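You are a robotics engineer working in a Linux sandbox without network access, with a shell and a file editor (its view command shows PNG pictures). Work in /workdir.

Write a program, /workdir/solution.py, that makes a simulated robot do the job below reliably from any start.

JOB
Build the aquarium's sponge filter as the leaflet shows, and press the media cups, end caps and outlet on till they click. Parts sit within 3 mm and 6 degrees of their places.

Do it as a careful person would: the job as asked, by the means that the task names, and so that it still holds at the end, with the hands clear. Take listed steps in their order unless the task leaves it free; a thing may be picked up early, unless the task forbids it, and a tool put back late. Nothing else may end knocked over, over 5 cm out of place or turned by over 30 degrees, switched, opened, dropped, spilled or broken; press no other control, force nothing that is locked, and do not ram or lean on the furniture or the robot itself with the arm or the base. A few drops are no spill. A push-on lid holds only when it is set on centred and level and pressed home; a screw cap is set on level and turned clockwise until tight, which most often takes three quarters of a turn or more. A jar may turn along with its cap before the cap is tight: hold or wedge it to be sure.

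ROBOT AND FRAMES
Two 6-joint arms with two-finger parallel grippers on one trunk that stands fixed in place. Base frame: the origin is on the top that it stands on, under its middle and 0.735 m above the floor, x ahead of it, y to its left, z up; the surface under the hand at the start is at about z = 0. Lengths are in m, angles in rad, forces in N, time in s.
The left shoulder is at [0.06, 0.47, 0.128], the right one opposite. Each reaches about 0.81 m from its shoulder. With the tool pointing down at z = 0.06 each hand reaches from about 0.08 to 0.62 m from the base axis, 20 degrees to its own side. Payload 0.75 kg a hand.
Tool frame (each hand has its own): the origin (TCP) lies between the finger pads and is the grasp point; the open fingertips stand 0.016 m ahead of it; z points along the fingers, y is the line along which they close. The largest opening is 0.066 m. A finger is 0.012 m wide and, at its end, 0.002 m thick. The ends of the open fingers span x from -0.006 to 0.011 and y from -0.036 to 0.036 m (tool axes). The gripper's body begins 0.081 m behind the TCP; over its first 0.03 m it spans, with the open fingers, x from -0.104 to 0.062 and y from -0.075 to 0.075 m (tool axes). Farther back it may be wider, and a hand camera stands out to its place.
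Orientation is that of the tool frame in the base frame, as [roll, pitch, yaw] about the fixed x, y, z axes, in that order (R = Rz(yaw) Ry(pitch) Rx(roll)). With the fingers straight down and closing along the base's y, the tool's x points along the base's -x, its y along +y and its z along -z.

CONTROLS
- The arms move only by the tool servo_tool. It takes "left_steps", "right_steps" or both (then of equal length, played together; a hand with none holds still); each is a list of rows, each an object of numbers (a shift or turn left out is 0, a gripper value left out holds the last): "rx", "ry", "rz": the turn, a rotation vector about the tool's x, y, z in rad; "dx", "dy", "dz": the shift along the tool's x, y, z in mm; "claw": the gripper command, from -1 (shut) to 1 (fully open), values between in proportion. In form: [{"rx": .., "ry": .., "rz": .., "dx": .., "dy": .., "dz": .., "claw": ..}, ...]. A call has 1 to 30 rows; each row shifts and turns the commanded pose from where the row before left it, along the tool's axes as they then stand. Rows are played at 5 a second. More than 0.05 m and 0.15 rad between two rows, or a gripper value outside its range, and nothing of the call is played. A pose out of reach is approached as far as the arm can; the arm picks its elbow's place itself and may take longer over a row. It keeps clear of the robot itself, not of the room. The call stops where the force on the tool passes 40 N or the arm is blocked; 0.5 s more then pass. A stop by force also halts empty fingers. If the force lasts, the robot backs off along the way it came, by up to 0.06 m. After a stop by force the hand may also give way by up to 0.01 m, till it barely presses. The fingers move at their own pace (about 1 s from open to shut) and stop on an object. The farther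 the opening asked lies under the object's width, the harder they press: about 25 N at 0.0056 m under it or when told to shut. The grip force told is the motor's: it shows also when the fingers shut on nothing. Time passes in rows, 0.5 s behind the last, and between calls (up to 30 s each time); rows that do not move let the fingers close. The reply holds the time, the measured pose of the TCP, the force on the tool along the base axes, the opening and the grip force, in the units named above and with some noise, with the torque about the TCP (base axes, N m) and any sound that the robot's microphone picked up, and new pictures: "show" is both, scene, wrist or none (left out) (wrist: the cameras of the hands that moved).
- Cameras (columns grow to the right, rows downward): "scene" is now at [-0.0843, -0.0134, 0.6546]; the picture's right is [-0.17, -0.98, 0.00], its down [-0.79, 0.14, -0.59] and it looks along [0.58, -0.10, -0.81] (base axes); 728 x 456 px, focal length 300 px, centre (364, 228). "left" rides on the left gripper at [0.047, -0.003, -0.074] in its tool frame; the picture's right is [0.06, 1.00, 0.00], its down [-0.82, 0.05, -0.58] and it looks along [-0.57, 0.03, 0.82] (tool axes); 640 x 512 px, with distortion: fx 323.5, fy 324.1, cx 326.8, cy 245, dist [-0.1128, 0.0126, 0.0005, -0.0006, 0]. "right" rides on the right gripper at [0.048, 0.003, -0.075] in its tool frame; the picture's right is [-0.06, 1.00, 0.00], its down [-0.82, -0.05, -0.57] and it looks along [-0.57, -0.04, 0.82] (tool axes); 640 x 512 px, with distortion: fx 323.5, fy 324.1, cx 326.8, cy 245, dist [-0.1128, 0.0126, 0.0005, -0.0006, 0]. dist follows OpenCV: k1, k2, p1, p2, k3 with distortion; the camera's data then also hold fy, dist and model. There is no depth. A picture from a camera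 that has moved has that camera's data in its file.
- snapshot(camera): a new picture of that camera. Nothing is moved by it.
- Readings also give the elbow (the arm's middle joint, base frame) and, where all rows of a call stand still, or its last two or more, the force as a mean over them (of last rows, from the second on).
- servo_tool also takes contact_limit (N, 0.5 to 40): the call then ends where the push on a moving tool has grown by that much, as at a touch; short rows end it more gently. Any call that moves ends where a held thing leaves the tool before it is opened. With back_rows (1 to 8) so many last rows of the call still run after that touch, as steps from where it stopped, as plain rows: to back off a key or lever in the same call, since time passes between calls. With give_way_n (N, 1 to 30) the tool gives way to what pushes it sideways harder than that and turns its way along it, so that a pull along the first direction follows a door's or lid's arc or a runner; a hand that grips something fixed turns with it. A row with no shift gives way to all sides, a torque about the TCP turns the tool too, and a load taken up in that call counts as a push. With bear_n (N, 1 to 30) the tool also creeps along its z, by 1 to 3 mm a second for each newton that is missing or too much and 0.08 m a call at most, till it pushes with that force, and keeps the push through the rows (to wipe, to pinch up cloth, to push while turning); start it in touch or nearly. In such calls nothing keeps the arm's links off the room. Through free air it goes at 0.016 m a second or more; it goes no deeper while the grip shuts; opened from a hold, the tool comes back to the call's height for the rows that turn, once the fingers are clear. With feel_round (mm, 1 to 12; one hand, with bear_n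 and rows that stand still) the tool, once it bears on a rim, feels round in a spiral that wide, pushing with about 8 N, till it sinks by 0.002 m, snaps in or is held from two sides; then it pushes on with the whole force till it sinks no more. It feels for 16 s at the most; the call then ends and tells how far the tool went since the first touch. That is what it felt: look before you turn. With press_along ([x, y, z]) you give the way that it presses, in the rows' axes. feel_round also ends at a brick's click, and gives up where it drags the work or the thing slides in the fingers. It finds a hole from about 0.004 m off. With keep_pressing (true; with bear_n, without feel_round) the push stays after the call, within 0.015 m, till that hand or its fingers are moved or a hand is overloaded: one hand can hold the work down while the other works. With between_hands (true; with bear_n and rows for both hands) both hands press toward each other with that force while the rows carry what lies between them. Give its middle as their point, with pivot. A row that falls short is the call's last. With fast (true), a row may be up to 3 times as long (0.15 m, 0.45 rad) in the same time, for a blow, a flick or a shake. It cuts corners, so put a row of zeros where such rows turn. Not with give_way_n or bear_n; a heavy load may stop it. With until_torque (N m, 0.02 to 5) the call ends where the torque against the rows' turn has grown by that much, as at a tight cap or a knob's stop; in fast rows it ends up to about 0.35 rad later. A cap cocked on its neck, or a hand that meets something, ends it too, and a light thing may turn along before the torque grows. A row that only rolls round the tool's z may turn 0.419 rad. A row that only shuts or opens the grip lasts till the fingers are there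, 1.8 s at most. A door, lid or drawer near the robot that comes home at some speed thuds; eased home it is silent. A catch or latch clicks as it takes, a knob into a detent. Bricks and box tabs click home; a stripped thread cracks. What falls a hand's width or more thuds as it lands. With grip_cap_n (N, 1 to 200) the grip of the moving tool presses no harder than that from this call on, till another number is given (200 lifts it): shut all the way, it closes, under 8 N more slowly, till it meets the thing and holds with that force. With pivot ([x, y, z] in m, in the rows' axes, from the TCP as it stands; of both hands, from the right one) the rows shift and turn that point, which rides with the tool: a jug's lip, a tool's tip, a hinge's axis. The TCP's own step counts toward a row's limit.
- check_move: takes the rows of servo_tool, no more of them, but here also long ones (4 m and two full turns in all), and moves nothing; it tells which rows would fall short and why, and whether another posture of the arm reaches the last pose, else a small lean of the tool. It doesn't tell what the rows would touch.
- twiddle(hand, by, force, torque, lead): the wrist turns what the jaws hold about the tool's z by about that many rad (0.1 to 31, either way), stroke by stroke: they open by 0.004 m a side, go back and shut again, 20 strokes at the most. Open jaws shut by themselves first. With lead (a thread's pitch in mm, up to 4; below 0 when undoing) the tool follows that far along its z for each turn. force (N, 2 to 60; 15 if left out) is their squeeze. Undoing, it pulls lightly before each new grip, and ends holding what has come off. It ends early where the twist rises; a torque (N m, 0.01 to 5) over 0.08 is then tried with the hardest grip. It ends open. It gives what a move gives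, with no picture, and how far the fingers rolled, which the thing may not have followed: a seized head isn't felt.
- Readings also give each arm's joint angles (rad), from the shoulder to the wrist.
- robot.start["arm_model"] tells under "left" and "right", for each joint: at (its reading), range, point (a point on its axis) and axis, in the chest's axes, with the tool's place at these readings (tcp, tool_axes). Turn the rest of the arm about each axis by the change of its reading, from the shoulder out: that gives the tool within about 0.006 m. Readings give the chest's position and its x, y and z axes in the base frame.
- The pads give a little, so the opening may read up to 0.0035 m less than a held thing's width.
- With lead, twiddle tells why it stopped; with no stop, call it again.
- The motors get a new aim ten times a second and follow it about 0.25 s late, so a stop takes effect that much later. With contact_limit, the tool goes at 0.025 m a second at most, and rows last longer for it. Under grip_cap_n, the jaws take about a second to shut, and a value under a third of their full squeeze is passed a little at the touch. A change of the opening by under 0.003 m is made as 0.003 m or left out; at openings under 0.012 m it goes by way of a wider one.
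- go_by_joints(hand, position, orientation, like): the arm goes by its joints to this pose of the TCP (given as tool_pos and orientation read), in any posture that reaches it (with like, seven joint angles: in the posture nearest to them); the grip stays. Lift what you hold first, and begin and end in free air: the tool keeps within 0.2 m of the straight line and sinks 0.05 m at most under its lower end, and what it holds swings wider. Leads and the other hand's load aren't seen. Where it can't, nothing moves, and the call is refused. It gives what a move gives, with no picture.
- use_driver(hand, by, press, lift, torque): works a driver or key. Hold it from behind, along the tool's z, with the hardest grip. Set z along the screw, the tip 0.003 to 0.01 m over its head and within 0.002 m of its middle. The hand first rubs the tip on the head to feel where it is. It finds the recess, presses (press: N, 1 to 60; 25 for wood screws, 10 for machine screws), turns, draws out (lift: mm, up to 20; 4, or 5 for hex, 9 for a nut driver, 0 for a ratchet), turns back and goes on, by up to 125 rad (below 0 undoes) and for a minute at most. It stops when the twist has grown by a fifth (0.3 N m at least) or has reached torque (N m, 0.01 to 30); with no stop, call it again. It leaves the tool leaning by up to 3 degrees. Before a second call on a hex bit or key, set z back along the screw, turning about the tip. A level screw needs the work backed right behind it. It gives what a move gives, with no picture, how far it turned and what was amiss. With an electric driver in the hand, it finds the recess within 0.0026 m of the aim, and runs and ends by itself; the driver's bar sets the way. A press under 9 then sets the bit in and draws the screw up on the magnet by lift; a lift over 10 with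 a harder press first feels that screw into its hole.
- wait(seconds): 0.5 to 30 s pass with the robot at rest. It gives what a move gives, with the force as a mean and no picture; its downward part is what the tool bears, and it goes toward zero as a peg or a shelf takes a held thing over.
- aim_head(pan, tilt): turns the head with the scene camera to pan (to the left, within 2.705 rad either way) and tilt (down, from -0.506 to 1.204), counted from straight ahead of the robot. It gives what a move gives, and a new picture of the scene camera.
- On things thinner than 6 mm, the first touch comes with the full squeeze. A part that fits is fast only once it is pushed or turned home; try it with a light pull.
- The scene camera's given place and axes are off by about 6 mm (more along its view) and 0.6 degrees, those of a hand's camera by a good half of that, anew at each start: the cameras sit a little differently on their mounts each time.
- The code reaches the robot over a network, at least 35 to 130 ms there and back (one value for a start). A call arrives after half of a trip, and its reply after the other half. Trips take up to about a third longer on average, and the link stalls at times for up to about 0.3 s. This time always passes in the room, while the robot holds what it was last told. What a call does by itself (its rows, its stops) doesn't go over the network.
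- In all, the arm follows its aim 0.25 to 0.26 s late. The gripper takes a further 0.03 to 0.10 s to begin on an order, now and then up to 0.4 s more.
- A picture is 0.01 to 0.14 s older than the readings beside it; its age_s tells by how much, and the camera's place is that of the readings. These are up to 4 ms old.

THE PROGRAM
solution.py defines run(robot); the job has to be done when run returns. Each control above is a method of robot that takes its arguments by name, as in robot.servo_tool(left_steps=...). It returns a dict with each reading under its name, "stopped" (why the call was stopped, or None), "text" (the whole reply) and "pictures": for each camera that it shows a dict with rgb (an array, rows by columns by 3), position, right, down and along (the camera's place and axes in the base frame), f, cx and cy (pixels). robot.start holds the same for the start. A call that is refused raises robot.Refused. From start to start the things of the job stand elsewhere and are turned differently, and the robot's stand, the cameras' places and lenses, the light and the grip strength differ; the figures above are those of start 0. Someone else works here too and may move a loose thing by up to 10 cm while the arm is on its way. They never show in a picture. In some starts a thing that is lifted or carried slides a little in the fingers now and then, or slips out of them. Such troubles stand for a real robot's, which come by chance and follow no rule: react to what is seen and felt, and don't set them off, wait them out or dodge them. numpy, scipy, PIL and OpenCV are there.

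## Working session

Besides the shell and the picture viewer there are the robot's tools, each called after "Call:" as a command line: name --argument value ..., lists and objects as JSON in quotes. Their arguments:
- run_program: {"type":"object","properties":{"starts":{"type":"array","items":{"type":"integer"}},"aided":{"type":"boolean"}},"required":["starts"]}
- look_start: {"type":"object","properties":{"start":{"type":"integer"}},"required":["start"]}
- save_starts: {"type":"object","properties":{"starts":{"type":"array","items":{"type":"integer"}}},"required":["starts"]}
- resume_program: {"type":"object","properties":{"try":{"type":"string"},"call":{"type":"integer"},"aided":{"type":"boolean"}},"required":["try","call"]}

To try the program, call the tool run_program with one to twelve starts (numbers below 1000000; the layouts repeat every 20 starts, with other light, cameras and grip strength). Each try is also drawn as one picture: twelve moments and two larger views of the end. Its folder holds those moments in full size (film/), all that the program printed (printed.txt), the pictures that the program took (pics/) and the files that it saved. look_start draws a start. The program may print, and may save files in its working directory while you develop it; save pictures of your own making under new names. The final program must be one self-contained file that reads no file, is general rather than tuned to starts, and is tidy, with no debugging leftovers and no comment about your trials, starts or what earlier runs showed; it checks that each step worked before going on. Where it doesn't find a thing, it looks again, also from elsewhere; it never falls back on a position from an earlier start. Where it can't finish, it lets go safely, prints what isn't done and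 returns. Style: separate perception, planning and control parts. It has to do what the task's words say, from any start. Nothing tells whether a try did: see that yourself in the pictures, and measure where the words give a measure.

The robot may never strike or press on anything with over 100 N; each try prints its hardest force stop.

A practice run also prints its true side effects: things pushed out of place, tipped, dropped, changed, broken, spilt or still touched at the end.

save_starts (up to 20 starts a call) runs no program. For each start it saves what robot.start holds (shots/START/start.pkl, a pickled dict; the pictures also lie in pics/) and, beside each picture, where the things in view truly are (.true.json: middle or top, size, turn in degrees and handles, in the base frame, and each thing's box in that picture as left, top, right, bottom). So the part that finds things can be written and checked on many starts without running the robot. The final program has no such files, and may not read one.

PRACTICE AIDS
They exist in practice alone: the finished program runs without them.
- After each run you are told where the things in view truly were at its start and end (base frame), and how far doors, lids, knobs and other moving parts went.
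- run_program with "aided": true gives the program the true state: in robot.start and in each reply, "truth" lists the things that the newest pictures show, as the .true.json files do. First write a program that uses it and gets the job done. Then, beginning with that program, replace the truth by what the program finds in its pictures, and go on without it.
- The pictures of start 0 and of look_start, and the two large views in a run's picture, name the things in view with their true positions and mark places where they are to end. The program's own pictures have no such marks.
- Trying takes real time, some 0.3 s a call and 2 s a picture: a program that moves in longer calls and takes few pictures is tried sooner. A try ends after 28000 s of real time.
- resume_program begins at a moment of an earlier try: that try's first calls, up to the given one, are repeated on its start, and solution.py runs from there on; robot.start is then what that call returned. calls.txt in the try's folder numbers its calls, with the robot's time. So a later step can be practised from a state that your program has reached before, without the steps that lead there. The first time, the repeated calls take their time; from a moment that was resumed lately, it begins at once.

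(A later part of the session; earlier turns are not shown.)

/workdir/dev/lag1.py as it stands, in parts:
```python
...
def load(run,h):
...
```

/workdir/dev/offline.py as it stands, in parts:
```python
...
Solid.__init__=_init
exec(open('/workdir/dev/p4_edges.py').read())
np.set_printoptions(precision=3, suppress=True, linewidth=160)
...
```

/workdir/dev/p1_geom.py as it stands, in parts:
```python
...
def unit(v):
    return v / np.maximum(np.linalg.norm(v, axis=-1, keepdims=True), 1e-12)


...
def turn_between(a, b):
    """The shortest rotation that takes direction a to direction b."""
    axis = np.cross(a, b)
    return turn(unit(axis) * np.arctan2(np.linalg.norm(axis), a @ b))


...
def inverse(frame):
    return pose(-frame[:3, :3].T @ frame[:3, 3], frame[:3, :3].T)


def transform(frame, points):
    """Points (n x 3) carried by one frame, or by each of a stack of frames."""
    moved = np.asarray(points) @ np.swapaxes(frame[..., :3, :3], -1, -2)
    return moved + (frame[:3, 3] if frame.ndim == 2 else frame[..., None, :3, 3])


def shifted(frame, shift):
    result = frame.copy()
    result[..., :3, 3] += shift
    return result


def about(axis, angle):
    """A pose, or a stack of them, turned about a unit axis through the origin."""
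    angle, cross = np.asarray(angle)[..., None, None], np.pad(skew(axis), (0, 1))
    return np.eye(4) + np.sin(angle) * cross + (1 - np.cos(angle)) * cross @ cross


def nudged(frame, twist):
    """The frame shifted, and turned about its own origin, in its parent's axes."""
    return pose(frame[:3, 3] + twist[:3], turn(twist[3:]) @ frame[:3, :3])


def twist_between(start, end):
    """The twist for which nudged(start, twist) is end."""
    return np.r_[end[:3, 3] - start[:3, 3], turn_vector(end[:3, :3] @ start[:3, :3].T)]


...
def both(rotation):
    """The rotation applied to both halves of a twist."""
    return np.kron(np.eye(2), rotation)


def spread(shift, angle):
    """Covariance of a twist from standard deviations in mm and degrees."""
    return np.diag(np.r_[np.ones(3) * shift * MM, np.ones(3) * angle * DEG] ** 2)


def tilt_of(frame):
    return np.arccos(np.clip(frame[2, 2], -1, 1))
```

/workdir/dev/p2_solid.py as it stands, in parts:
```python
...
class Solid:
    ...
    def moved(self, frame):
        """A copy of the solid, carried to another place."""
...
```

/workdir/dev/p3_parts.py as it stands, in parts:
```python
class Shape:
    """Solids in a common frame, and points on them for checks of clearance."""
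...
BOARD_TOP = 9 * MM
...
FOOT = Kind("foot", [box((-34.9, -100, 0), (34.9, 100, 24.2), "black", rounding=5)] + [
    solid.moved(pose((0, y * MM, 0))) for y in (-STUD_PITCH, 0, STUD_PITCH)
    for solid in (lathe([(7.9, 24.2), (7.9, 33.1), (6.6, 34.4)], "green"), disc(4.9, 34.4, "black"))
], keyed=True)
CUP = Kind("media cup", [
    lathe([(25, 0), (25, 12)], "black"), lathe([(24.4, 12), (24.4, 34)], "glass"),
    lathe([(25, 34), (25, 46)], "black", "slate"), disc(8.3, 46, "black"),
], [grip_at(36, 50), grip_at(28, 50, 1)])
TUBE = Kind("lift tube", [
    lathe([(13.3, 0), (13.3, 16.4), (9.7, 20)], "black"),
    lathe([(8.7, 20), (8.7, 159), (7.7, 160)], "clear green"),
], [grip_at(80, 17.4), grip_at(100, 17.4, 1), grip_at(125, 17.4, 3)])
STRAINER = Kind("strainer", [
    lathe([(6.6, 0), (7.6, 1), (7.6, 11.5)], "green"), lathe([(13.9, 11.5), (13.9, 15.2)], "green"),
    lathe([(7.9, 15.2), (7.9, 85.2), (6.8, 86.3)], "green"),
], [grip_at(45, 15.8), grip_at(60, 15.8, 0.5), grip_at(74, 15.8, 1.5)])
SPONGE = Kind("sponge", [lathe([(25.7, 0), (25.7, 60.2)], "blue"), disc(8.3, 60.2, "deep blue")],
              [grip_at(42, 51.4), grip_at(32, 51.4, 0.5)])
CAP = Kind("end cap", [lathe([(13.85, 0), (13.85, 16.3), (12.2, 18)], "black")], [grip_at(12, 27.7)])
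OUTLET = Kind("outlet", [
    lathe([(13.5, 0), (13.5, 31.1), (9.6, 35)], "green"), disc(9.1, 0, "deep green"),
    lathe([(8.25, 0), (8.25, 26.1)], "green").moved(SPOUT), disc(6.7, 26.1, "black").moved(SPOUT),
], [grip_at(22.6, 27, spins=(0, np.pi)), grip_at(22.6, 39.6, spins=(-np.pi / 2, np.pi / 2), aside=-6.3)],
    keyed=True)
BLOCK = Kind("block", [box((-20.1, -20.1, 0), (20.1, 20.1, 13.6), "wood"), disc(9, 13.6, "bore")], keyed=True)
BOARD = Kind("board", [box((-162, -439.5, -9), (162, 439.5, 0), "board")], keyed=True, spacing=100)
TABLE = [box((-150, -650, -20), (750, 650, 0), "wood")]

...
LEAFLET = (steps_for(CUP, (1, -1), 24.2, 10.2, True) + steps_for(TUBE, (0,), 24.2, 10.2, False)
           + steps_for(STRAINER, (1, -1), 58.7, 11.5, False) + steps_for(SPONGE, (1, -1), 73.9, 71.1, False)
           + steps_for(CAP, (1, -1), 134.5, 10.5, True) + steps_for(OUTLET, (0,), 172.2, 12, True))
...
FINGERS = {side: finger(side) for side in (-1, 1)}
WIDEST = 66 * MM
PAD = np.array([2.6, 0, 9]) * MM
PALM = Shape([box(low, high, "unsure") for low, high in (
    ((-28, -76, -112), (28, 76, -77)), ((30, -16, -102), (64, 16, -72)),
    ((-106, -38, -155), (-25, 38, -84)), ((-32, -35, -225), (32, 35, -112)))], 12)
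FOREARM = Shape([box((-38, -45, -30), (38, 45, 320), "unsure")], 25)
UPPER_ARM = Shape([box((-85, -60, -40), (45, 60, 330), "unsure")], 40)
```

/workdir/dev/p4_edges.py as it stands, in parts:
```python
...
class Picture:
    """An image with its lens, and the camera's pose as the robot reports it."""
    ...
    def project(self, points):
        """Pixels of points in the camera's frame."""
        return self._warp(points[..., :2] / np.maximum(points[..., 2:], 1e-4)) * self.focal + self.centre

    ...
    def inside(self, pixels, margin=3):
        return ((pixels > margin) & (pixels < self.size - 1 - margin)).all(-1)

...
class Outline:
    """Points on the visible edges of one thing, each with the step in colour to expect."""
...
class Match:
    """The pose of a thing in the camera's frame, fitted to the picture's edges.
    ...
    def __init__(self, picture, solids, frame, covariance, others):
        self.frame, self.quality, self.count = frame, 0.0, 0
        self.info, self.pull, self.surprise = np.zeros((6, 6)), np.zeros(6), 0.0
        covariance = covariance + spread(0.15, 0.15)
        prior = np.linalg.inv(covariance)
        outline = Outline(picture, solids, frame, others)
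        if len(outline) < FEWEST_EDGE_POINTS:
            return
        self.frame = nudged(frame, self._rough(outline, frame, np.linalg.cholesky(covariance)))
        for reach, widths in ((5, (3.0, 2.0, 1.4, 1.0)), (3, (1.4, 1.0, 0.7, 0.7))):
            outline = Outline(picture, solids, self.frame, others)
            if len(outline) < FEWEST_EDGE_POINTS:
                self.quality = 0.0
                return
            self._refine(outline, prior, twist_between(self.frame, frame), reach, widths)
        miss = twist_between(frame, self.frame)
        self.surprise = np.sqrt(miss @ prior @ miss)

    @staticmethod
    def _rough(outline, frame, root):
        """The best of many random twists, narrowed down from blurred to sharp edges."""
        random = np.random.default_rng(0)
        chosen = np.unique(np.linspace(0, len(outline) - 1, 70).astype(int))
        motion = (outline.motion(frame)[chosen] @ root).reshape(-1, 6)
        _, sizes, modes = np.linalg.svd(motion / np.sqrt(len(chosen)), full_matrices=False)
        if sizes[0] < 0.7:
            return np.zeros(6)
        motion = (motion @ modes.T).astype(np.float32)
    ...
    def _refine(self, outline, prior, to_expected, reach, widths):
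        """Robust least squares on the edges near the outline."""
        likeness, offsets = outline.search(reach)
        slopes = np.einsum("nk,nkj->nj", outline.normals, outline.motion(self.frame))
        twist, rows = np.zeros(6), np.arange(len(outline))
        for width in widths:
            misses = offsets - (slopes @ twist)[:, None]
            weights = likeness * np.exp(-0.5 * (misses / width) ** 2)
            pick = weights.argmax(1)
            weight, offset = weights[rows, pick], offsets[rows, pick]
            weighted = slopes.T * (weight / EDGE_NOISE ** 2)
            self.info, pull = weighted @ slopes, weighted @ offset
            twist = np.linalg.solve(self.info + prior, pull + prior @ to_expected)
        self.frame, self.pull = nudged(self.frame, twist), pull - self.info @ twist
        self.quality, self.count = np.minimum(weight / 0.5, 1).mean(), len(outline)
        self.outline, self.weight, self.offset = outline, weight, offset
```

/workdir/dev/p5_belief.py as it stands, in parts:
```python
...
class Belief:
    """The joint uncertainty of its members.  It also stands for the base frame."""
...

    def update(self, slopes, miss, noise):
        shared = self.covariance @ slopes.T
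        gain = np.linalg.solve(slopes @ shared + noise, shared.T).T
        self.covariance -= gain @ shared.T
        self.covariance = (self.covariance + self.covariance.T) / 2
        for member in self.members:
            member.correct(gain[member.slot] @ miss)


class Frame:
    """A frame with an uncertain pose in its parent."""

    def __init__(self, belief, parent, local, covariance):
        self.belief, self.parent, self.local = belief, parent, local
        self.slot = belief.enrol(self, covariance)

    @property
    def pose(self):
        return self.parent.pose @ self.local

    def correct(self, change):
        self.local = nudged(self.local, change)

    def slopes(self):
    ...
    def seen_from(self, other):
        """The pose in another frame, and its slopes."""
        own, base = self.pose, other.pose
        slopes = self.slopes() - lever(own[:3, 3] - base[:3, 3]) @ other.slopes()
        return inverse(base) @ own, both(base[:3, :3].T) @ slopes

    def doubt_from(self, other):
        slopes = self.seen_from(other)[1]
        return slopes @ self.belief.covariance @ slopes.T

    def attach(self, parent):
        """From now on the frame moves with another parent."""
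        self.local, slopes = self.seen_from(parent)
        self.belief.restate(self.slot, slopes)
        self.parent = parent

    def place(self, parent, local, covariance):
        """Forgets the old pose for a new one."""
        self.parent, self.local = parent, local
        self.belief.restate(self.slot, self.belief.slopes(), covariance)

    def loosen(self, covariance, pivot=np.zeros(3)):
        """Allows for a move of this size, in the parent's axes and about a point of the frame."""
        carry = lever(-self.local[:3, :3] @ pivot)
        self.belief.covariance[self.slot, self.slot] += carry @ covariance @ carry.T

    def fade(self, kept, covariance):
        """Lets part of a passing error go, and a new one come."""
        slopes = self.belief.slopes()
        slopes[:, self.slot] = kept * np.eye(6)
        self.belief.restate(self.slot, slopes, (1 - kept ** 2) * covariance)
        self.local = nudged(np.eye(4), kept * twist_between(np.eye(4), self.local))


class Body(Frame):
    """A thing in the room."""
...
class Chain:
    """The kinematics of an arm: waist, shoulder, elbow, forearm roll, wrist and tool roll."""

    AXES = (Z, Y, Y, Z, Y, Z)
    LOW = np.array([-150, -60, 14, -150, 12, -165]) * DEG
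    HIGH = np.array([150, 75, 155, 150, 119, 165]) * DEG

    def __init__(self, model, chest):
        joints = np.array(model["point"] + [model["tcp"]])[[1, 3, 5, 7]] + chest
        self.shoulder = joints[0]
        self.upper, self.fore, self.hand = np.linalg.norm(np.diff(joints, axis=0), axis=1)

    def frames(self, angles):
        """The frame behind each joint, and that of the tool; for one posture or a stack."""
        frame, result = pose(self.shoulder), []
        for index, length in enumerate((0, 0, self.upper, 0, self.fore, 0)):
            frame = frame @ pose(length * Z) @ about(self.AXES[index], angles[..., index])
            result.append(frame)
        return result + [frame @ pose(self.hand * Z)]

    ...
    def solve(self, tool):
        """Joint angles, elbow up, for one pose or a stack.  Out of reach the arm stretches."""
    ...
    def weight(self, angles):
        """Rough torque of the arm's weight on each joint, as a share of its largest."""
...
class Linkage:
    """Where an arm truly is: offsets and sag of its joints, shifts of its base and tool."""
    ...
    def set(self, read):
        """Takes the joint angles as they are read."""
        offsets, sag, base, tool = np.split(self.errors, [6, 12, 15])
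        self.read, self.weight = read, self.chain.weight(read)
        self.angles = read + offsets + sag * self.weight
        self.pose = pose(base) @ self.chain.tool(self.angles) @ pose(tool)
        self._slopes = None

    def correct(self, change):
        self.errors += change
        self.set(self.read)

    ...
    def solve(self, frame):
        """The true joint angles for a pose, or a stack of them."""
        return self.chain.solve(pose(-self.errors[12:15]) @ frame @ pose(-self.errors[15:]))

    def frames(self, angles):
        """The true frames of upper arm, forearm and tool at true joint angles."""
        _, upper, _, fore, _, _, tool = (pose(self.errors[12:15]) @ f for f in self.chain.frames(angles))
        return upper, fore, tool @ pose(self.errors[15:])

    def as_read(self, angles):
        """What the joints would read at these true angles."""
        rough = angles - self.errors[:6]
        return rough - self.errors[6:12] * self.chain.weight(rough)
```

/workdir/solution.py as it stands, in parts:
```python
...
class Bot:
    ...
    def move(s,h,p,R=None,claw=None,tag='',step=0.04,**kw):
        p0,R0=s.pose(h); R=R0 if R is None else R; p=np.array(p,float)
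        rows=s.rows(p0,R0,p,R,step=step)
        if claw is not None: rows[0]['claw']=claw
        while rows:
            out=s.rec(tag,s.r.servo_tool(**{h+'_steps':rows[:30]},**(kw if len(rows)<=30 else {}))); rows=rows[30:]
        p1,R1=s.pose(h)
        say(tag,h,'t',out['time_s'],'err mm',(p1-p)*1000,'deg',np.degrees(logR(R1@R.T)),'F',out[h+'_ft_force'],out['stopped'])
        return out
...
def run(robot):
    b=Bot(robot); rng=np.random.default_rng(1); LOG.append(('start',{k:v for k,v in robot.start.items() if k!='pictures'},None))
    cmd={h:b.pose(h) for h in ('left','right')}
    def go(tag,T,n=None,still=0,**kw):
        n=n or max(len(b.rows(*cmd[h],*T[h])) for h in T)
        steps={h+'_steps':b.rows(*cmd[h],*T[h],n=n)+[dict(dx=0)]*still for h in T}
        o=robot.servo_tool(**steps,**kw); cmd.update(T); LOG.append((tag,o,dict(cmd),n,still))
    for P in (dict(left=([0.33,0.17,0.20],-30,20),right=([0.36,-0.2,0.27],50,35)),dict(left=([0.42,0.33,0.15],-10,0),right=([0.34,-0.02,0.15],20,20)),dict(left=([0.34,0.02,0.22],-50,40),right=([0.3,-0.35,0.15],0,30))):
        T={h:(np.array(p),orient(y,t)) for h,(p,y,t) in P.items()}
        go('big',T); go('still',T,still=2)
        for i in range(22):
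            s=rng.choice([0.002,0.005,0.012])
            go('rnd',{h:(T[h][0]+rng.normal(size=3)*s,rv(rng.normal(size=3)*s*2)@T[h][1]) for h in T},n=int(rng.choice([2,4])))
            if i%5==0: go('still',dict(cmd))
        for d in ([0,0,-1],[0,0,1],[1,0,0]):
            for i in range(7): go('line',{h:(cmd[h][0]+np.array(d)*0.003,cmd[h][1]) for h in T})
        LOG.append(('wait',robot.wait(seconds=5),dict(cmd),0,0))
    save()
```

```bash
cd /workdir/dev; python3 - <<'E'
s=open('p5_belief.py').read()
old=s[s.index('    def update(self, slopes, miss, noise):'):s.index('class Frame:')]
new='''    def update(self, measure, noise):
        """Takes in a measurement; measure() gives its slopes and what is still unexplained."""
        total = np.zeros(len(self.covariance))
        for _ in range(3):
            slopes, miss = measure()
            shared = self.covariance @ slopes.T
            gain = np.linalg.solve(slopes @ shared + noise, shared.T).T
            change = gain @ (miss + slopes @ total) - total
            total += change
            for member in self.members:
                member.correct(change[member.slot])
        self.covariance -= gain @ shared.T
        self.covariance = (self.covariance + self.covariance.T) / 2


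'''
s=s.replace(old,new)
s=s.replace('''    def attach(self, parent):''','''    def measure(self, other, local, rows, noise):
        """Takes in that the pose in another frame is `local`, as far as `rows` tell it."""
        def explain():
            expected, slopes = self.seen_from(other)
            return rows @ slopes, rows @ twist_between(expected, local)
        self.belief.update(explain, noise)

    def attach(self, parent):''')
s=s.replace('LOW = np.array([-150, -60, 14, -150, 12, -165])','LOW = np.array([-150, -60, 24, -150, 14, -165])')
s=s.replace('''    def correct(self, change):
        self.local = nudged(self.local, change)
''','''    def correct(self, change):
        self.local = nudged(self.local, change)
''')
open('p5_belief.py','w').write(s)
s=open('p4_edges.py').read()
s=s.replace("        self.outline, self.weight, self.offset = outline, weight, offset\n","")
open('p4_edges.py','w').write(s)
E
cat > p6_world.py <<'E'


def tool_reading(reply, side):
    rotation = Rotation.from_euler("xyz", reply[side + "_orientation"]).as_matrix()
    return pose(reply[side + "_tool_pos"], rotation)


def camera_doubt(frame, shift, angle):
    """Covariance of a camera's mounting, which is least sure along its view."""
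    axes = both(frame[:3, :3])
    return axes @ spread(np.array([1, 1, 2.2]) * shift, angle) @ axes.T


def jaws(width):
    """The two fingers at an opening, as (shape, pose in the tool's frame)."""
    return [(shape, pose(side * width / 2 * Y)) for side, shape in FINGERS.items()]


class Limb:
    """What is believed about one arm, its hand and its camera."""

    PLAY = spread(0.6, 0.15)

    def __init__(self, belief, start, side):
        self.side, self.width = side, start[side + "_width"]
        self.chain = Chain(start["arm_model"][side], start["chest position"])
        self.linkage = Linkage(belief, self.chain)
        self.tool = Frame(belief, self.linkage, np.eye(4), self.PLAY)
        self.reading = tool_reading(start, side)
        self.mount = inverse(self.reading) @ Picture(side, start["pictures"][side]).reported
        self.camera = Frame(belief, self.tool, self.mount, camera_doubt(self.mount, 2.2, 0.25))
        self.linkage.set(self.chain.solve(self.reading))

    def follow(self, reading):
        """Takes a new reading of the tool's pose."""
        move = twist_between(self.reading, reading)
        way = np.linalg.norm(move[:3]) + 0.15 * np.linalg.norm(move[3:])
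        self.reading = reading
        self.linkage.set(self.chain.solve(reading))
        self.tool.fade(np.exp(-way / 0.15), self.PLAY)
        slot = self.linkage.slot
        self.linkage.belief.covariance[slot, slot] += Linkage.PRIOR * way * 0.001

    def pieces(self):
        """The arm as it stands, as (shape, pose)."""
        upper, fore, _ = self.linkage.frames(self.linkage.angles)
        hand = [(PALM, np.eye(4))] + jaws(self.width)
        return [(UPPER_ARM, upper), (FOREARM, fore)] + [(shape, self.tool.pose @ at) for shape, at in hand]


class World:
    """The robot and the things round it, kept up to date from readings and pictures."""

    GOOD_MATCH = 0.5
    MOST_SURPRISE = 6.0

    def __init__(self, start):
        self.belief, self.bodies = Belief(), []
        self.limbs = {side: Limb(self.belief, start, side) for side in ("left", "right")}
        self.head, self.head_reported = Frame(self.belief, self.belief, np.eye(4), np.eye(6)), np.eye(4)

    def add(self, kind, frame, covariance):
        self.bodies.append(Body(kind, self.belief, self.belief, frame, covariance))
        return self.bodies[-1]

    def of_kind(self, kind):
        return [body for body in self.bodies if body.kind is kind]

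    def things(self, but=(), limbs=True):
        """Everything that is known, as (shape, pose)."""
        arms = [piece for limb in self.limbs.values() if limbs and limb not in but for piece in limb.pieces()]
        return [(body.kind, body.pose) for body in self.bodies if body not in but] + arms

    def camera_of(self, picture):
        """The frame of the camera that took a picture, brought up to date."""
        if picture.camera in self.limbs:
            limb = self.limbs[picture.camera]
            limb.follow(picture.reported @ inverse(limb.mount))
            return limb.camera
        if not np.allclose(picture.reported, self.head_reported, atol=2e-3):
            self.head_reported = picture.reported
            self.head.place(self.belief, picture.reported, camera_doubt(picture.reported, 5, 0.6))
        return self.head

    def scenery(self, camera, but=()):
        """Everything that is known, as (solids, pose in the camera's frame)."""
        view = inverse(camera.pose)
        return [(shape.solids, view @ frame) for shape, frame in self.things(but) + [(TABLE, np.eye(4))]]

    def match(self, picture, camera, frame, solids, others):
        """Looks for solids that ride on a frame; a good match goes into the belief."""
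        expected = frame.seen_from(camera)[0]
        match = Match(picture, solids, expected, frame.doubt_from(camera), others)
        match.good = match.quality > self.GOOD_MATCH and match.surprise < self.MOST_SURPRISE
        if match.good:
            rows, measured = match.evidence()
            lean = np.outer(measured[:3, 3], measured[:3, 3])
            unmodelled = spread(0.1, 0.1) + block_diag(0.003 ** 2 * lean, np.zeros((3, 3)))
            frame.measure(camera, measured, rows, np.eye(len(rows)) + rows @ unmodelled @ rows.T)
        return match

    def calibrate(self, picture):
        """Finds how a hand's camera sits on its mount, from the open fingers in its picture."""
        camera, limb = self.camera_of(picture), self.limbs[picture.camera]
        blades, roots = ([solid.moved(at) for shape, at in jaws(limb.width) for solid in shape.solids[part]]
                         for part in (slice(0, 1), slice(1, None)))
        return self.match(picture, camera, limb.tool, blades, [(roots, limb.tool.seen_from(camera)[0])])

    def observe(self, picture, bodies):
        """Matches each of the bodies that is in view, the plainest first."""
        camera, matches = self.camera_of(picture), {}
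        for body in sorted(bodies, key=lambda body: -self.plainness(picture, camera, body)):
            if self.plainness(picture, camera, body) > 0:
                matches[body] = self.match(picture, camera, body, body.kind.solids, self.scenery(camera, [body]))
        return matches

    @staticmethod
    def plainness(picture, camera, body):
        """How large a body shows, against how far off it may be in the picture."""
        points = transform(body.seen_from(camera)[0], body.kind.points[::3])
        pixels = picture.project(points)
        pixels = pixels[picture.inside(pixels) & (points[:, 2] > 0.02)]
        if len(pixels) < 4:
            return 0.0
        doubt = np.sqrt(np.trace(body.doubt_from(camera)[:3, :3])) / np.linalg.norm(points, axis=1).mean()
        return np.sqrt(np.ptp(pixels, axis=0).prod()) / (2 + doubt * picture.focal[0])
E
python3 - <<'E'
s=open('/workdir/dev/p4_edges.py').read()
s=s.replace('''    @staticmethod
    def _rough(''','''    def evidence(self):
        """The pose that the edges alone speak for, and rows that weigh a twist away from it."""
        scale = np.sqrt(np.diag(spread(1, 1)))
        sizes, modes = np.linalg.eigh(self.info * np.outer(scale, scale))
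        sizes, modes = sizes[sizes > 0.02], modes[:, sizes > 0.02]
        twist = scale * (modes @ (modes.T @ (scale * self.pull) / sizes))
        return (modes * np.sqrt(sizes)).T / scale, nudged(self.frame, twist)

    @staticmethod
    def _rough(''')
s=s.replace("self.frame, self.quality, self.count = frame, 0.0, 0","self.frame, self.quality, self.count, self.good = frame, 0.0, 0, False")
open('/workdir/dev/p4_edges.py','w').write(s)
s=open('/workdir/dev/p3_parts.py').read()
s=s.replace('TABLE = [box((-150, -650, -20), (750, 650, 0), "wood")]','TABLE = Shape([box((-150, -650, -20), (750, 650, 0), "wood")], 400)')
open('/workdir/dev/p3_parts.py','w').write(s)
E
cat > p8_plan.py <<'E'


# ======================================================================
# Planning: how to hold a part, with which arm, and the way there.
# ======================================================================

class Stuck(Exception):
    """The work cannot go on in the way that was tried."""


JAW_PLAY = 6.5 * MM
STAND_OFF = 55 * MM
PITCHES = np.array([0, 10, 20, 30, 40, 50, 60, 70, -15, -30, -45, -55]) * DEG

Hold = namedtuple("Hold", "tools width cost")
Carry = namedtuple("Carry", "cost limb body hold tool goal")


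def opening_for(width):
    return min(width + 2 * JAW_PLAY, WIDEST)


def holds_of(kind):
    """The ways to hold a part.  Each lists tool poses, in the part's frame, that are all alike."""
    holds = []
    for grip in kind.grips:
        for pitch in PITCHES:
            tools = pose(grip.point) @ about(Z, grip.spins) @ about(Y, np.pi - pitch) @ pose(-PAD)
            cost = grip.cost + ((pitch - 25 * DEG) / (25 * DEG)) ** 2
            holds += [Hold(alike, grip.width, cost) for alike in (tools[:, None] if kind.keyed else [tools])]
    return holds


def backed_off(tool, distance):
    """The tool drawn up and back from where it holds a part."""
    return shifted(tool, distance * unit(Z - tool[..., :3, 2]))


def clearance(limb, angles, width, obstacles, load=()):
    """For each obstacle and posture, the gap as a share of what is wanted.

    More room is wanted round the hand's body and the arm than round the fingertips.
    """
    upper, fore, tool = limb.linkage.frames(angles)
    hand = np.vstack([transform(at, shape.points) for shape, at in [(PALM, np.eye(4))] + jaws(width)])
    clouds = [(transform(tool, hand), np.clip(6 * MM - 0.12 * hand[:, 2], 0, 22 * MM)),
              (transform(fore, FOREARM.points), 22 * MM), (transform(upper, UPPER_ARM.points), 22 * MM)]
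    clouds += [(transform(tool @ at, shape.points), 4 * MM) for shape, at in load]
    shares = np.full((len(obstacles), len(angles)), 9.0)
    for points, wanted in clouds:
        low, high = points.min(1) - FAR, points.max(1) + FAR
        for index, (shape, frame) in enumerate(obstacles):
            corners = transform(frame, shape.points)
            near = ((low < corners.max(0)) & (high > corners.min(0))).all(1)
            if near.any():
                local = transform(inverse(frame), points[near])
                gaps = np.min([solid.gap(local) for solid in shape.solids], 0)
                share = np.where(gaps < FAR, gaps / wanted, 9).min(1)
                shares[index, near] = np.minimum(shares[index, near], share)
    return shares


def strain(limb, stages, width, obstacles):
    """The cost of each of several tool poses, all of whose stages have to be possible."""
    angles = limb.linkage.solve(np.array(stages))
    room = limb.chain.room(angles).min(0)
    cost = np.where(room > 0, np.clip(1 - room / (20 * DEG), 0, 1) ** 2 + 0.3 * angles[0, :, 3] ** 2, np.inf)
    for stage in angles:
        open_ = np.isfinite(cost)
        if open_.any():
            shares = clearance(limb, stage[open_], width, obstacles)
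            cost[open_] += np.where(shares > 0.45, np.clip(1.6 - shares, 0, None) ** 2, np.inf).sum(0)
    return cost


def site_costs(limb, kind, holds, frame, obstacles, rise=0.0):
    """For each hold, the least cost of having the part at `frame`, and the tool's pose for it."""
    results = {}
    for width in {hold.width for hold in holds}:
        group = [index for index, hold in enumerate(holds) if hold.width == width]
        tools = frame @ np.array([holds[index].tools for index in group])
        flat = tools.reshape(-1, 4, 4)
        stages = [flat, backed_off(flat, STAND_OFF / 2), backed_off(flat, STAND_OFF), shifted(flat, (rise + 0.02) * Z)]
        costs = strain(limb, stages, opening_for(width), obstacles).reshape(len(group), -1)
        results.update({index: (row.min(), poses[row.argmin()]) for index, row, poses in zip(group, costs, tools)})
    return [results[index] for index in range(len(holds))]


def route(limb, goal, obstacles, load=()):
    """Postures that lead to the goal posture, rising as far as needed to clear everything."""
    linkage, chain = limb.linkage, limb.chain
    ends = np.array([linkage.angles, goal])
    tools, best = linkage.frames(ends)[2], (0.0, None)
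    for height in np.r_[0, np.arange(0.12, 0.42, 0.04)]:
        rises = np.clip(height - tools[:, 2, 3], 0, None)
        vias = np.clip(linkage.solve(shifted(tools, rises[:, None] * Z)), chain.LOW, chain.HIGH)
        corners = np.array([ends[0], *vias[rises > 0], ends[1]])
        path, way = resample(chain, corners, 12 * MM)
        shares = clearance(limb, path, limb.width, obstacles, load).min(0)
        needed = np.minimum(np.minimum(0.9 * shares[0] + way / 0.03, 0.9 * shares[-1] + (way[-1] - way) / 0.03), 4)
        merit = (shares - needed).min()
        if merit >= 0:
            return corners
        if shares.min() > best[0]:
            best = shares.min(), corners
    if best[0] < 0.4:
        raise Stuck("no free way for the %s arm" % limb.side)
    return best[1]


def resample(chain, corners, step, ease=False):
    """Postures along straight joint moves between corners, about a step of the hand apart."""
    fine = np.vstack([np.linspace(a, b, 30) for a, b in zip(corners, corners[1:])])
    probes = transform(chain.tool(fine), 0.25 * np.array([0 * X, -Z, 0.7 * X, 0.7 * Y]))
    way = np.r_[0, np.cumsum(np.linalg.norm(np.diff(probes, axis=0), axis=2).max(1))]
    marks = np.linspace(0, 1, int(way[-1] / step * (1.3 if ease else 1)) + 2)
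    marks = way[-1] * (marks - ease * 0.1 * np.sin(2 * np.pi * marks))
    return np.array([np.interp(marks, way, column) for column in fine.T]).T, marks
E
cat > p9_control.py <<'E'


# ======================================================================
# Control: moving a soft arm exactly.
# ======================================================================

class Arm:
    """Drives one arm.  Its joints trail their aims by friction and weight; both are made up for."""

    FRICTION = np.array([0.2, 0.72, 0.55, 0.22, 0.3, 0.25]) * DEG
    DROOP = np.array([0, -1.55, -0.55, 0, -0.1, 0]) * DEG
    MOST_ROWS = 30

    def __init__(self, robot, limb):
        self.robot, self.limb, self.chain = robot, limb, limb.chain
        self.lag, self.reply = np.zeros(6), robot.start

    def _aim(self, posture, lag):
        return self.chain.tool(posture + lag + self.DROOP * self.chain.weight(posture))

    def send(self, rows, **options):
        """Plays rows, and takes in the readings."""
        side = self.limb.side
        self.reply = self.robot.servo_tool(**{side + "_steps": rows}, **options)
        self.limb.follow(tool_reading(self.reply, side))
        self.limb.width = self.reply[side + "_width"]
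        return self.reply

    def play(self, postures, lags, free=True, width=None, **options):
        """Aims at each of the postures (as read) in turn, each with its lead on the joints."""
        aims = self._aim(np.vstack([self.limb.linkage.read, postures]), np.vstack([self.lag, lags]))
        rows = []
        for before, after in zip(aims, aims[1:]):
            step = twist_between(np.eye(4), inverse(before) @ after)
            count = int(max(np.linalg.norm(step[:3]) / 0.045, np.linalg.norm(step[3:]) / 0.14)) + 1
            values = step / count / np.r_[[MM] * 3, [1] * 3]
            rows += [dict(zip(("dx", "dy", "dz", "rx", "ry", "rz"), map(float, values))) for _ in range(count)]
        if width is not None:
            rows[0]["claw"] = claw_for(width)
        for first in range(0, len(rows), self.MOST_ROWS):
            if self.send(rows[first:first + self.MOST_ROWS], **options)["stopped"]:
                break
        self.lag = lags[-1] + postures[-1] - self.limb.linkage.read
        if free:
            self.lag = np.clip(self.lag, -self.FRICTION, self.FRICTION)
        return self.reply

    def follow(self, corners, step, rest=0, **options):
        """Goes through true postures at a step of the hand per row."""
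        path = self.limb.linkage.as_read(resample(self.chain, corners, step, ease=True)[0])
        index = np.arange(len(path))
        trend = path[np.minimum(index + 2, len(path) - 1)] - path[np.maximum(index - 2, 0)]
        lags = self.FRICTION * np.tanh(trend / (0.12 * DEG))
        index = np.r_[index, [index[-1]] * rest].astype(int)
        return self.play(path[index], lags[index], **options)

    def glide(self, tool, step=10 * MM, **options):
        """Goes to a true pose of the tool along a straight line."""
        start = self.limb.tool.pose
        twist = twist_between(start, tool)
        shares = np.linspace(0, 1, int(np.linalg.norm(twist[:3]) / (10 * MM)) + 2)
        line = np.array([nudged(start, share * twist) for share in shares])
        return self.follow(self.limb.linkage.solve(line @ inverse(self.limb.tool.local)), step, **options)

    def settle(self, tool, point, within, tries=5):
        """Corrects the tool's pose till a point that rides on it is close enough, sideways above all."""
        for _ in range(tries):
            miss = transform(tool, point) - transform(self.limb.tool.pose, point)
            if np.hypot(*miss[:2]) < within and abs(miss[2]) < 2.5 * within:
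                return
            self.glide(tool, 5 * MM, rest=1)

    def set_jaws(self, width, **options):
        return self.send([{"claw": claw_for(width)}], **options)


def claw_for(width):
    return float(np.clip(2 * width / WIDEST - 1, -1, 1))
E
cat > harness.py <<'E'


# ---------------- development harness (not part of the final program) ----------------
import pickle, time, json, os, sys, traceback
np.set_printoptions(precision=2, suppress=True, linewidth=200)
LOG = []; STATE = dict(n=0, t=0, truth=None)
def say(*a):
    with open('say.txt', 'a') as f: print('[%d]' % STATE['n'], *a, file=f)
def mmdeg(t): return np.r_[t[:3] / MM, t[3:] / DEG]
class Proxy:
    def __init__(s, robot, start=None): s._r = robot; s.start = start or robot.start; s.Refused = robot.Refused
    def __getattr__(s, name):
        f = getattr(s._r, name)
        def call(*a, **k):
            o = f(*a, **k); STATE['n'] += 1
            if 'truth' in o and o['truth']: STATE['truth'] = o['truth']
            LOG.append((name, k, {**o, 'pictures': {c: {x: v for x, v in p.items() if x != 'rgb'} for c, p in (o.get('pictures') or {}).items()}}))
            extra = [l for l in o['text'].split('\n') if not l.startswith(('time_s', 'left', 'right', 'chest', 'head'))] if name != 'snapshot' else []
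            if o.get('stopped') or extra: say('   <<', name, o.get('stopped'), extra)
            return o
        return call
def overlay(world, picture, name):
    cam = world.camera_of(picture); sc = 1.5
    im = cv2.resize((255 * (picture.rgb / 255) ** 0.7).astype(np.uint8)[..., ::-1], None, fx=sc, fy=sc, interpolation=cv2.INTER_CUBIC)
    for b in world.bodies:
        if world.plainness(picture, cam, b) > 0:
            for p in Outline(picture, b.kind.solids, b.seen_from(cam)[0], world.scenery(cam, [b]), spacing=5).pixels:
                cv2.circle(im, tuple(np.round(((p + .5) * sc - .5) * 16).astype(int)), 12, (0, 0, 255), -1, cv2.LINE_AA, 4)
    if picture.camera != 'scene': im = cv2.rotate(im, cv2.ROTATE_180)
    cv2.putText(im, name, (5, 22), 0, 0.7, (0, 255, 255), 2)
    cv2.imwrite('ov_%s.jpg' % name, im, [cv2.IMWRITE_JPEG_QUALITY, 85])
_observe = World.observe
def observe(self, picture, bodies):
    m = _observe(self, picture, bodies)
    say('  see', picture.camera, ' '.join('%s%s:%.2f/%d/%.1f' % ('' if x.good else '!', b.kind.name.split()[-1][:4], x.quality, x.count, x.surprise) for b, x in m.items() if x.count))
    if not os.environ.get('NOOV'): overlay(self, picture, '%03d%s' % (STATE['n'], picture.camera[0]))
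    return m
World.observe = observe
TRUE_KINDS = {'strainer': STRAINER, 'filter sponge': SPONGE, 'lift tube': TUBE, 'media cup': CUP, 'end cap': CAP, 'outlet': OUTLET, 'weighted filter foot': FOOT, 'work board': BOARD}
def true_line(kinds=None):
    return '; '.join('%s %s t%s' % (t['name'].split()[-1], np.round(np.array(t['centre']) * 1000).astype(int).tolist(), t['tilt']) for t in STATE['truth'] or [] if kinds is None or TRUE_KINDS.get(t['name']) in kinds)
class _P(pickle.Pickler):
    def persistent_id(s, o):
        if isinstance(o, Proxy): return 'robot'
        if isinstance(o, (Shape, type)) and not getattr(o, 'own', False):
            for k, v in globals().items():
                if v is o: return k
def checkpoint(obj, name):
    with open('ck_%s_%d.pkl' % (name, STATE['n']), 'wb') as f: _P(f).dump((obj, STATE['n']))
def restore(path, robot):
    class U(pickle.Unpickler):
        def persistent_load(s, k): return robot if k == 'robot' else globals()[k]
    obj, STATE['n'] = U(open(path, 'rb')).load()
    return obj
E
cat > exp1.py <<'E'
def from_truth(world, truth):
    for t in truth:
        k = TRUE_KINDS.get(t['name']); c = t['centre']
        if k and t['tilt'] == 0:
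            world.add(k, pose([c[0], c[1], BOARD_TOP]), spread(np.array([.5, .5, .1]), np.array([.1, .1, 1 if k.keyed else .1])))
            if k is BOARD:
                for s in (-1, 1): world.add(BLOCK, pose([0.397, c[1] + s * 0.168, BOARD_TOP]), spread(np.array([1, 1, .1]), np.array([.1, .1, 1])))
def view_pose(target, heading, pitch, distance, limb):
    tool = about(Z, heading) @ about(Y, np.pi - pitch); ray = tool[:3, :3] @ np.array([-np.sin(20 * DEG), 0, np.cos(20 * DEG)])
    return pose(np.array(target) - distance * ray - tool[:3, :3] @ limb.mount[:3, 3], tool[:3, :3])
class Job:
    def __init__(s, robot):
        s.robot = robot; s.world = w = World(robot.start); s.arms = {k: Arm(robot, l) for k, l in w.limbs.items()}
        from_truth(w, robot.start['truth']); s.foot = w.of_kind(FOOT)[0]; s.used = []
        for side in w.limbs:
            p = Picture(side, robot.start['pictures'][side]); m = w.calibrate(p); say('cal', m.quality, m.surprise); w.observe(p, w.bodies)
        for side in w.limbs: s.park(s.arms[side]); s.look(side)
        s.look('scene')
    def look(s, cam, bodies=None):
        o = s.robot.snapshot(camera=cam)
        return s.world.observe(Picture(cam, o['pictures'][cam]), bodies or s.world.bodies)
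    def travel(s, arm, tool, load=None, **kw):
        l = arm.limb; c = route(l, l.linkage.solve(tool), s.world.things([l, load]), [(load.kind, load.local)] if load else [])
        arm.follow(c, 30 * MM, rest=1, **kw); say('travel', len(c), 'err', mmdeg(twist_between(l.tool.pose, tool)))
    def park(s, arm):
        g = np.sign(arm.chain.shoulder[1]); s.travel(arm, pose([0.24, g * 0.36, 0.24]) @ about(Z, -g * 40 * DEG) @ about(Y, np.pi - 10 * DEG))
    def choose(s, step):
        w = s.world; holds = holds_of(step.kind); seat = s.foot.pose @ step.seat; best = None
        for l in w.limbs.values():
            put = site_costs(l, step.kind, holds, seat, w.things(limbs=False) + [(step.kind, seat)], step.depth)
            for b in w.of_kind(step.kind):
                if b in s.used: continue
                take = site_costs(l, step.kind, holds, b.pose, w.things(limbs=False))
                for h, p, t in zip(holds, put, take):
                    c = Carry(h.cost + p[0] + t[0], l, b, h, inverse(b.pose) @ t[1], inverse(seat) @ p[1])
                    if best is None or c.cost < best.cost: best = c
        say('plan', step.kind.name, best.limb.side, best.cost, 'pitch', np.degrees(np.pi - tilt_of(best.tool)), 'z', best.tool[2, 3], np.degrees(best.limb.linkage.solve(seat @ best.goal)))
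        return best
    def pick(s, c, **kw):
        arm = s.arms[c.limb.side]; l = c.limb; b = c.body
        for a in s.arms.values():
            if a is not arm and abs(a.limb.tool.pose[1, 3]) < 0.33: s.park(a)
        s.travel(arm, backed_off(b.pose @ c.tool, STAND_OFF), width=opening_for(c.hold.width)); s.look(l.side)
        arm.settle(backed_off(b.pose @ c.tool, STAND_OFF), PAD, 1.5 * MM)
        arm.glide(b.pose @ c.tool, rest=1); say('at grasp', mmdeg(twist_between(l.tool.pose, b.pose @ c.tool))); s.look(l.side)
        arm.settle(b.pose @ c.tool, PAD, 0.8 * MM); say('settled', mmdeg(twist_between(l.tool.pose, b.pose @ c.tool)))
        o = arm.set_jaws(0, **kw); say('grip', o[l.side + '_width'], o[l.side + '_grip_force'])
        b.attach(l.tool); pad = transform(inverse(b.local), PAD); b.loosen(spread(1, 2), pad); before = b.local
        arm.glide(shifted(l.tool.pose, 40 * MM * Z), rest=1); s.look(l.side); say('in hand', mmdeg(twist_between(before, b.local)), 'pad', transform(inverse(b.local), PAD) / MM, 'tilt', tilt_of(b.pose) / DEG, true_line([b.kind]))
        return arm
    def tool_for(s, c, step, height):
        b = c.body; seat = s.foot.pose @ step.seat; want = seat @ c.goal; part = want @ b.local
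        part = pose(seat[:3, 3] + height * seat[:3, 2], turn_between(part[:3, 2], seat[:3, 2]) @ part[:3, :3])
        return part @ inverse(b.local)
    def rel(s, c, step):
        T = inverse(s.foot.pose @ step.seat) @ c.body.pose; return np.r_[T[:3, 3] / MM, T[:2, 2] / DEG]
    def hover(s, c, step):
        arm = s.arms[c.limb.side]; b = c.body
        s.travel(arm, s.tool_for(c, step, step.depth + 22 * MM), b); b.loosen(spread(0.5, 1), transform(inverse(b.local), PAD)); s.look(c.limb.side)
        for h in (12, 4):
            arm.settle(s.tool_for(c, step, step.depth + h * MM), b.local[:3, 3], 0.6 * MM); say('hover', s.rel(c, step))
        s.look(c.limb.side); say('seen', s.rel(c, step), 'sd', mmdeg(np.sqrt(np.diag(b.doubt_from(s.foot)))), true_line([b.kind, FOOT]))
        arm.settle(s.tool_for(c, step, step.depth + 4 * MM), b.local[:3, 3], 0.5 * MM); say('hover', s.rel(c, step))
    def report(s, tag, c, step):
        o = s.arms[c.limb.side].reply; h = c.limb.side
        say(tag, s.rel(c, step), 'F', o[h + '_ft_force'], 'lag', s.arms[h].lag / DEG, 'w', o[h + '_width'])
    def release(s, c, step):
        arm = s.arms[c.limb.side]; b = c.body; l = c.limb
        b.loosen(spread(2, 2)); s.look(l.side); say('pressed', s.rel(c, step), true_line([b.kind, FOOT]))
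        arm.set_jaws(opening_for(c.hold.width)); b.attach(s.foot); b.loosen(spread(2, 2)); s.foot.loosen(spread(np.array([1, 1, 0]), np.array([0, 0, 1])))
        arm.glide(backed_off(l.tool.pose, STAND_OFF), rest=1); s.look(l.side); say('released', s.rel(c, step), true_line([b.kind, FOOT])); s.used.append(b)
def main(robot):
    j = Job(robot)
    for i, step in enumerate(LEAFLET[:3]):
        checkpoint(j, 'step%d' % i)
        c = j.choose(step); arm = j.pick(c); j.hover(c, step); checkpoint((j, tuple(c)[:3] + (tuple(c.hold),) + tuple(c)[4:]), 'hover%d' % i)
        for h in np.arange(step.depth / MM + 1, -14 if step.clicks else -5, -3):
            arm.glide(j.tool_for(c, step, max(h * MM, j.rel(c, step)[2] * MM - 14 * MM)), 2 * MM); j.report('down %d' % h, c, step)
        j.release(c, step)
def run(robot):
    try: main(Proxy(robot))
    except Exception: say(traceback.format_exc()); print(traceback.format_exc()[-600:])
    finally: pickle.dump(LOG, open('log.pkl', 'wb'))
E
cat > build.sh <<'E'
#!/bin/bash
# build.sh [extra files]: concatenates the pieces into solution.py
cd /workdir/dev; cat p[0-9a-z]_*.py "$@" > ../solution.py; python3 -m py_compile ../solution.py && wc -l ../solution.py
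E
chmod +x build.sh; ./build.sh harness.py exp1.py
```

```text
1207 ../solution.py
```

Call:
run_program --starts '[0]' --aided true

```text
start 0: the program ran to its end; ended at 191 s after 121 calls; force stops 0; side effects: none; picture: runs/008_start0/film.png
truly, at the start (base frame, m): strainer middle [0.288, 0.119, 0.052], turned -114.0 degrees; filter sponge middle [0.346, 0.266, 0.039], turned -109.0 degrees; strainer middle [0.416, -0.15, 0.052], turned 152.0 degrees; filter sponge middle [0.386, -0.336, 0.039], turned 97.0 degrees; lift tube middle [0.469, 0.055, 0.089], turned -90.0 degrees; media cup middle [0.486, 0.121, 0.032], turned 167.0 degrees; end cap middle [0.44, 0.271, 0.018], turned 98.0 degrees; media cup middle [0.301, -0.163, 0.032], turned -56.0 degrees; end cap middle [0.293, -0.323, 0.018], turned -134.0 degrees; outlet middle [0.476, -0.123, 0.021], turned 94.0 degrees; weighted filter foot middle [0.34, -0.015, 0.026], turned -90.0 degrees; work board middle [0.362, -0.015, 0.012], turned -90.0 degrees; leaflet middle [0.643, -0.093, 0.133], turned -89.0 degrees
truly, at the end (base frame, m): strainer middle [0.288, 0.119, 0.052], turned -114.0 degrees; filter sponge middle [0.346, 0.266, 0.039], turned -109.0 degrees; strainer middle [0.416, -0.15, 0.052], turned 152.0 degrees; filter sponge middle [0.386, -0.336, 0.039], turned 97.0 degrees; lift tube middle [0.437, 0.034, 0.021], turned 153.0 degrees; media cup middle [0.452, 0.15, 0.032], turned 152.0 degrees; end cap middle [0.44, 0.271, 0.018], turned 98.0 degrees; media cup middle [0.337, 0.045, 0.056], turned -59.0 degrees; end cap middle [0.293, -0.323, 0.018], turned -134.0 degrees; outlet middle [0.476, -0.123, 0.021], turned 93.0 degrees; weighted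 filter foot middle [0.332, -0.019, 0.026], turned -94.0 degrees; work board middle [0.362, -0.015, 0.012], turned -90.0 degrees; leaflet middle [0.643, -0.093, 0.133], turned -89.0 degrees
```

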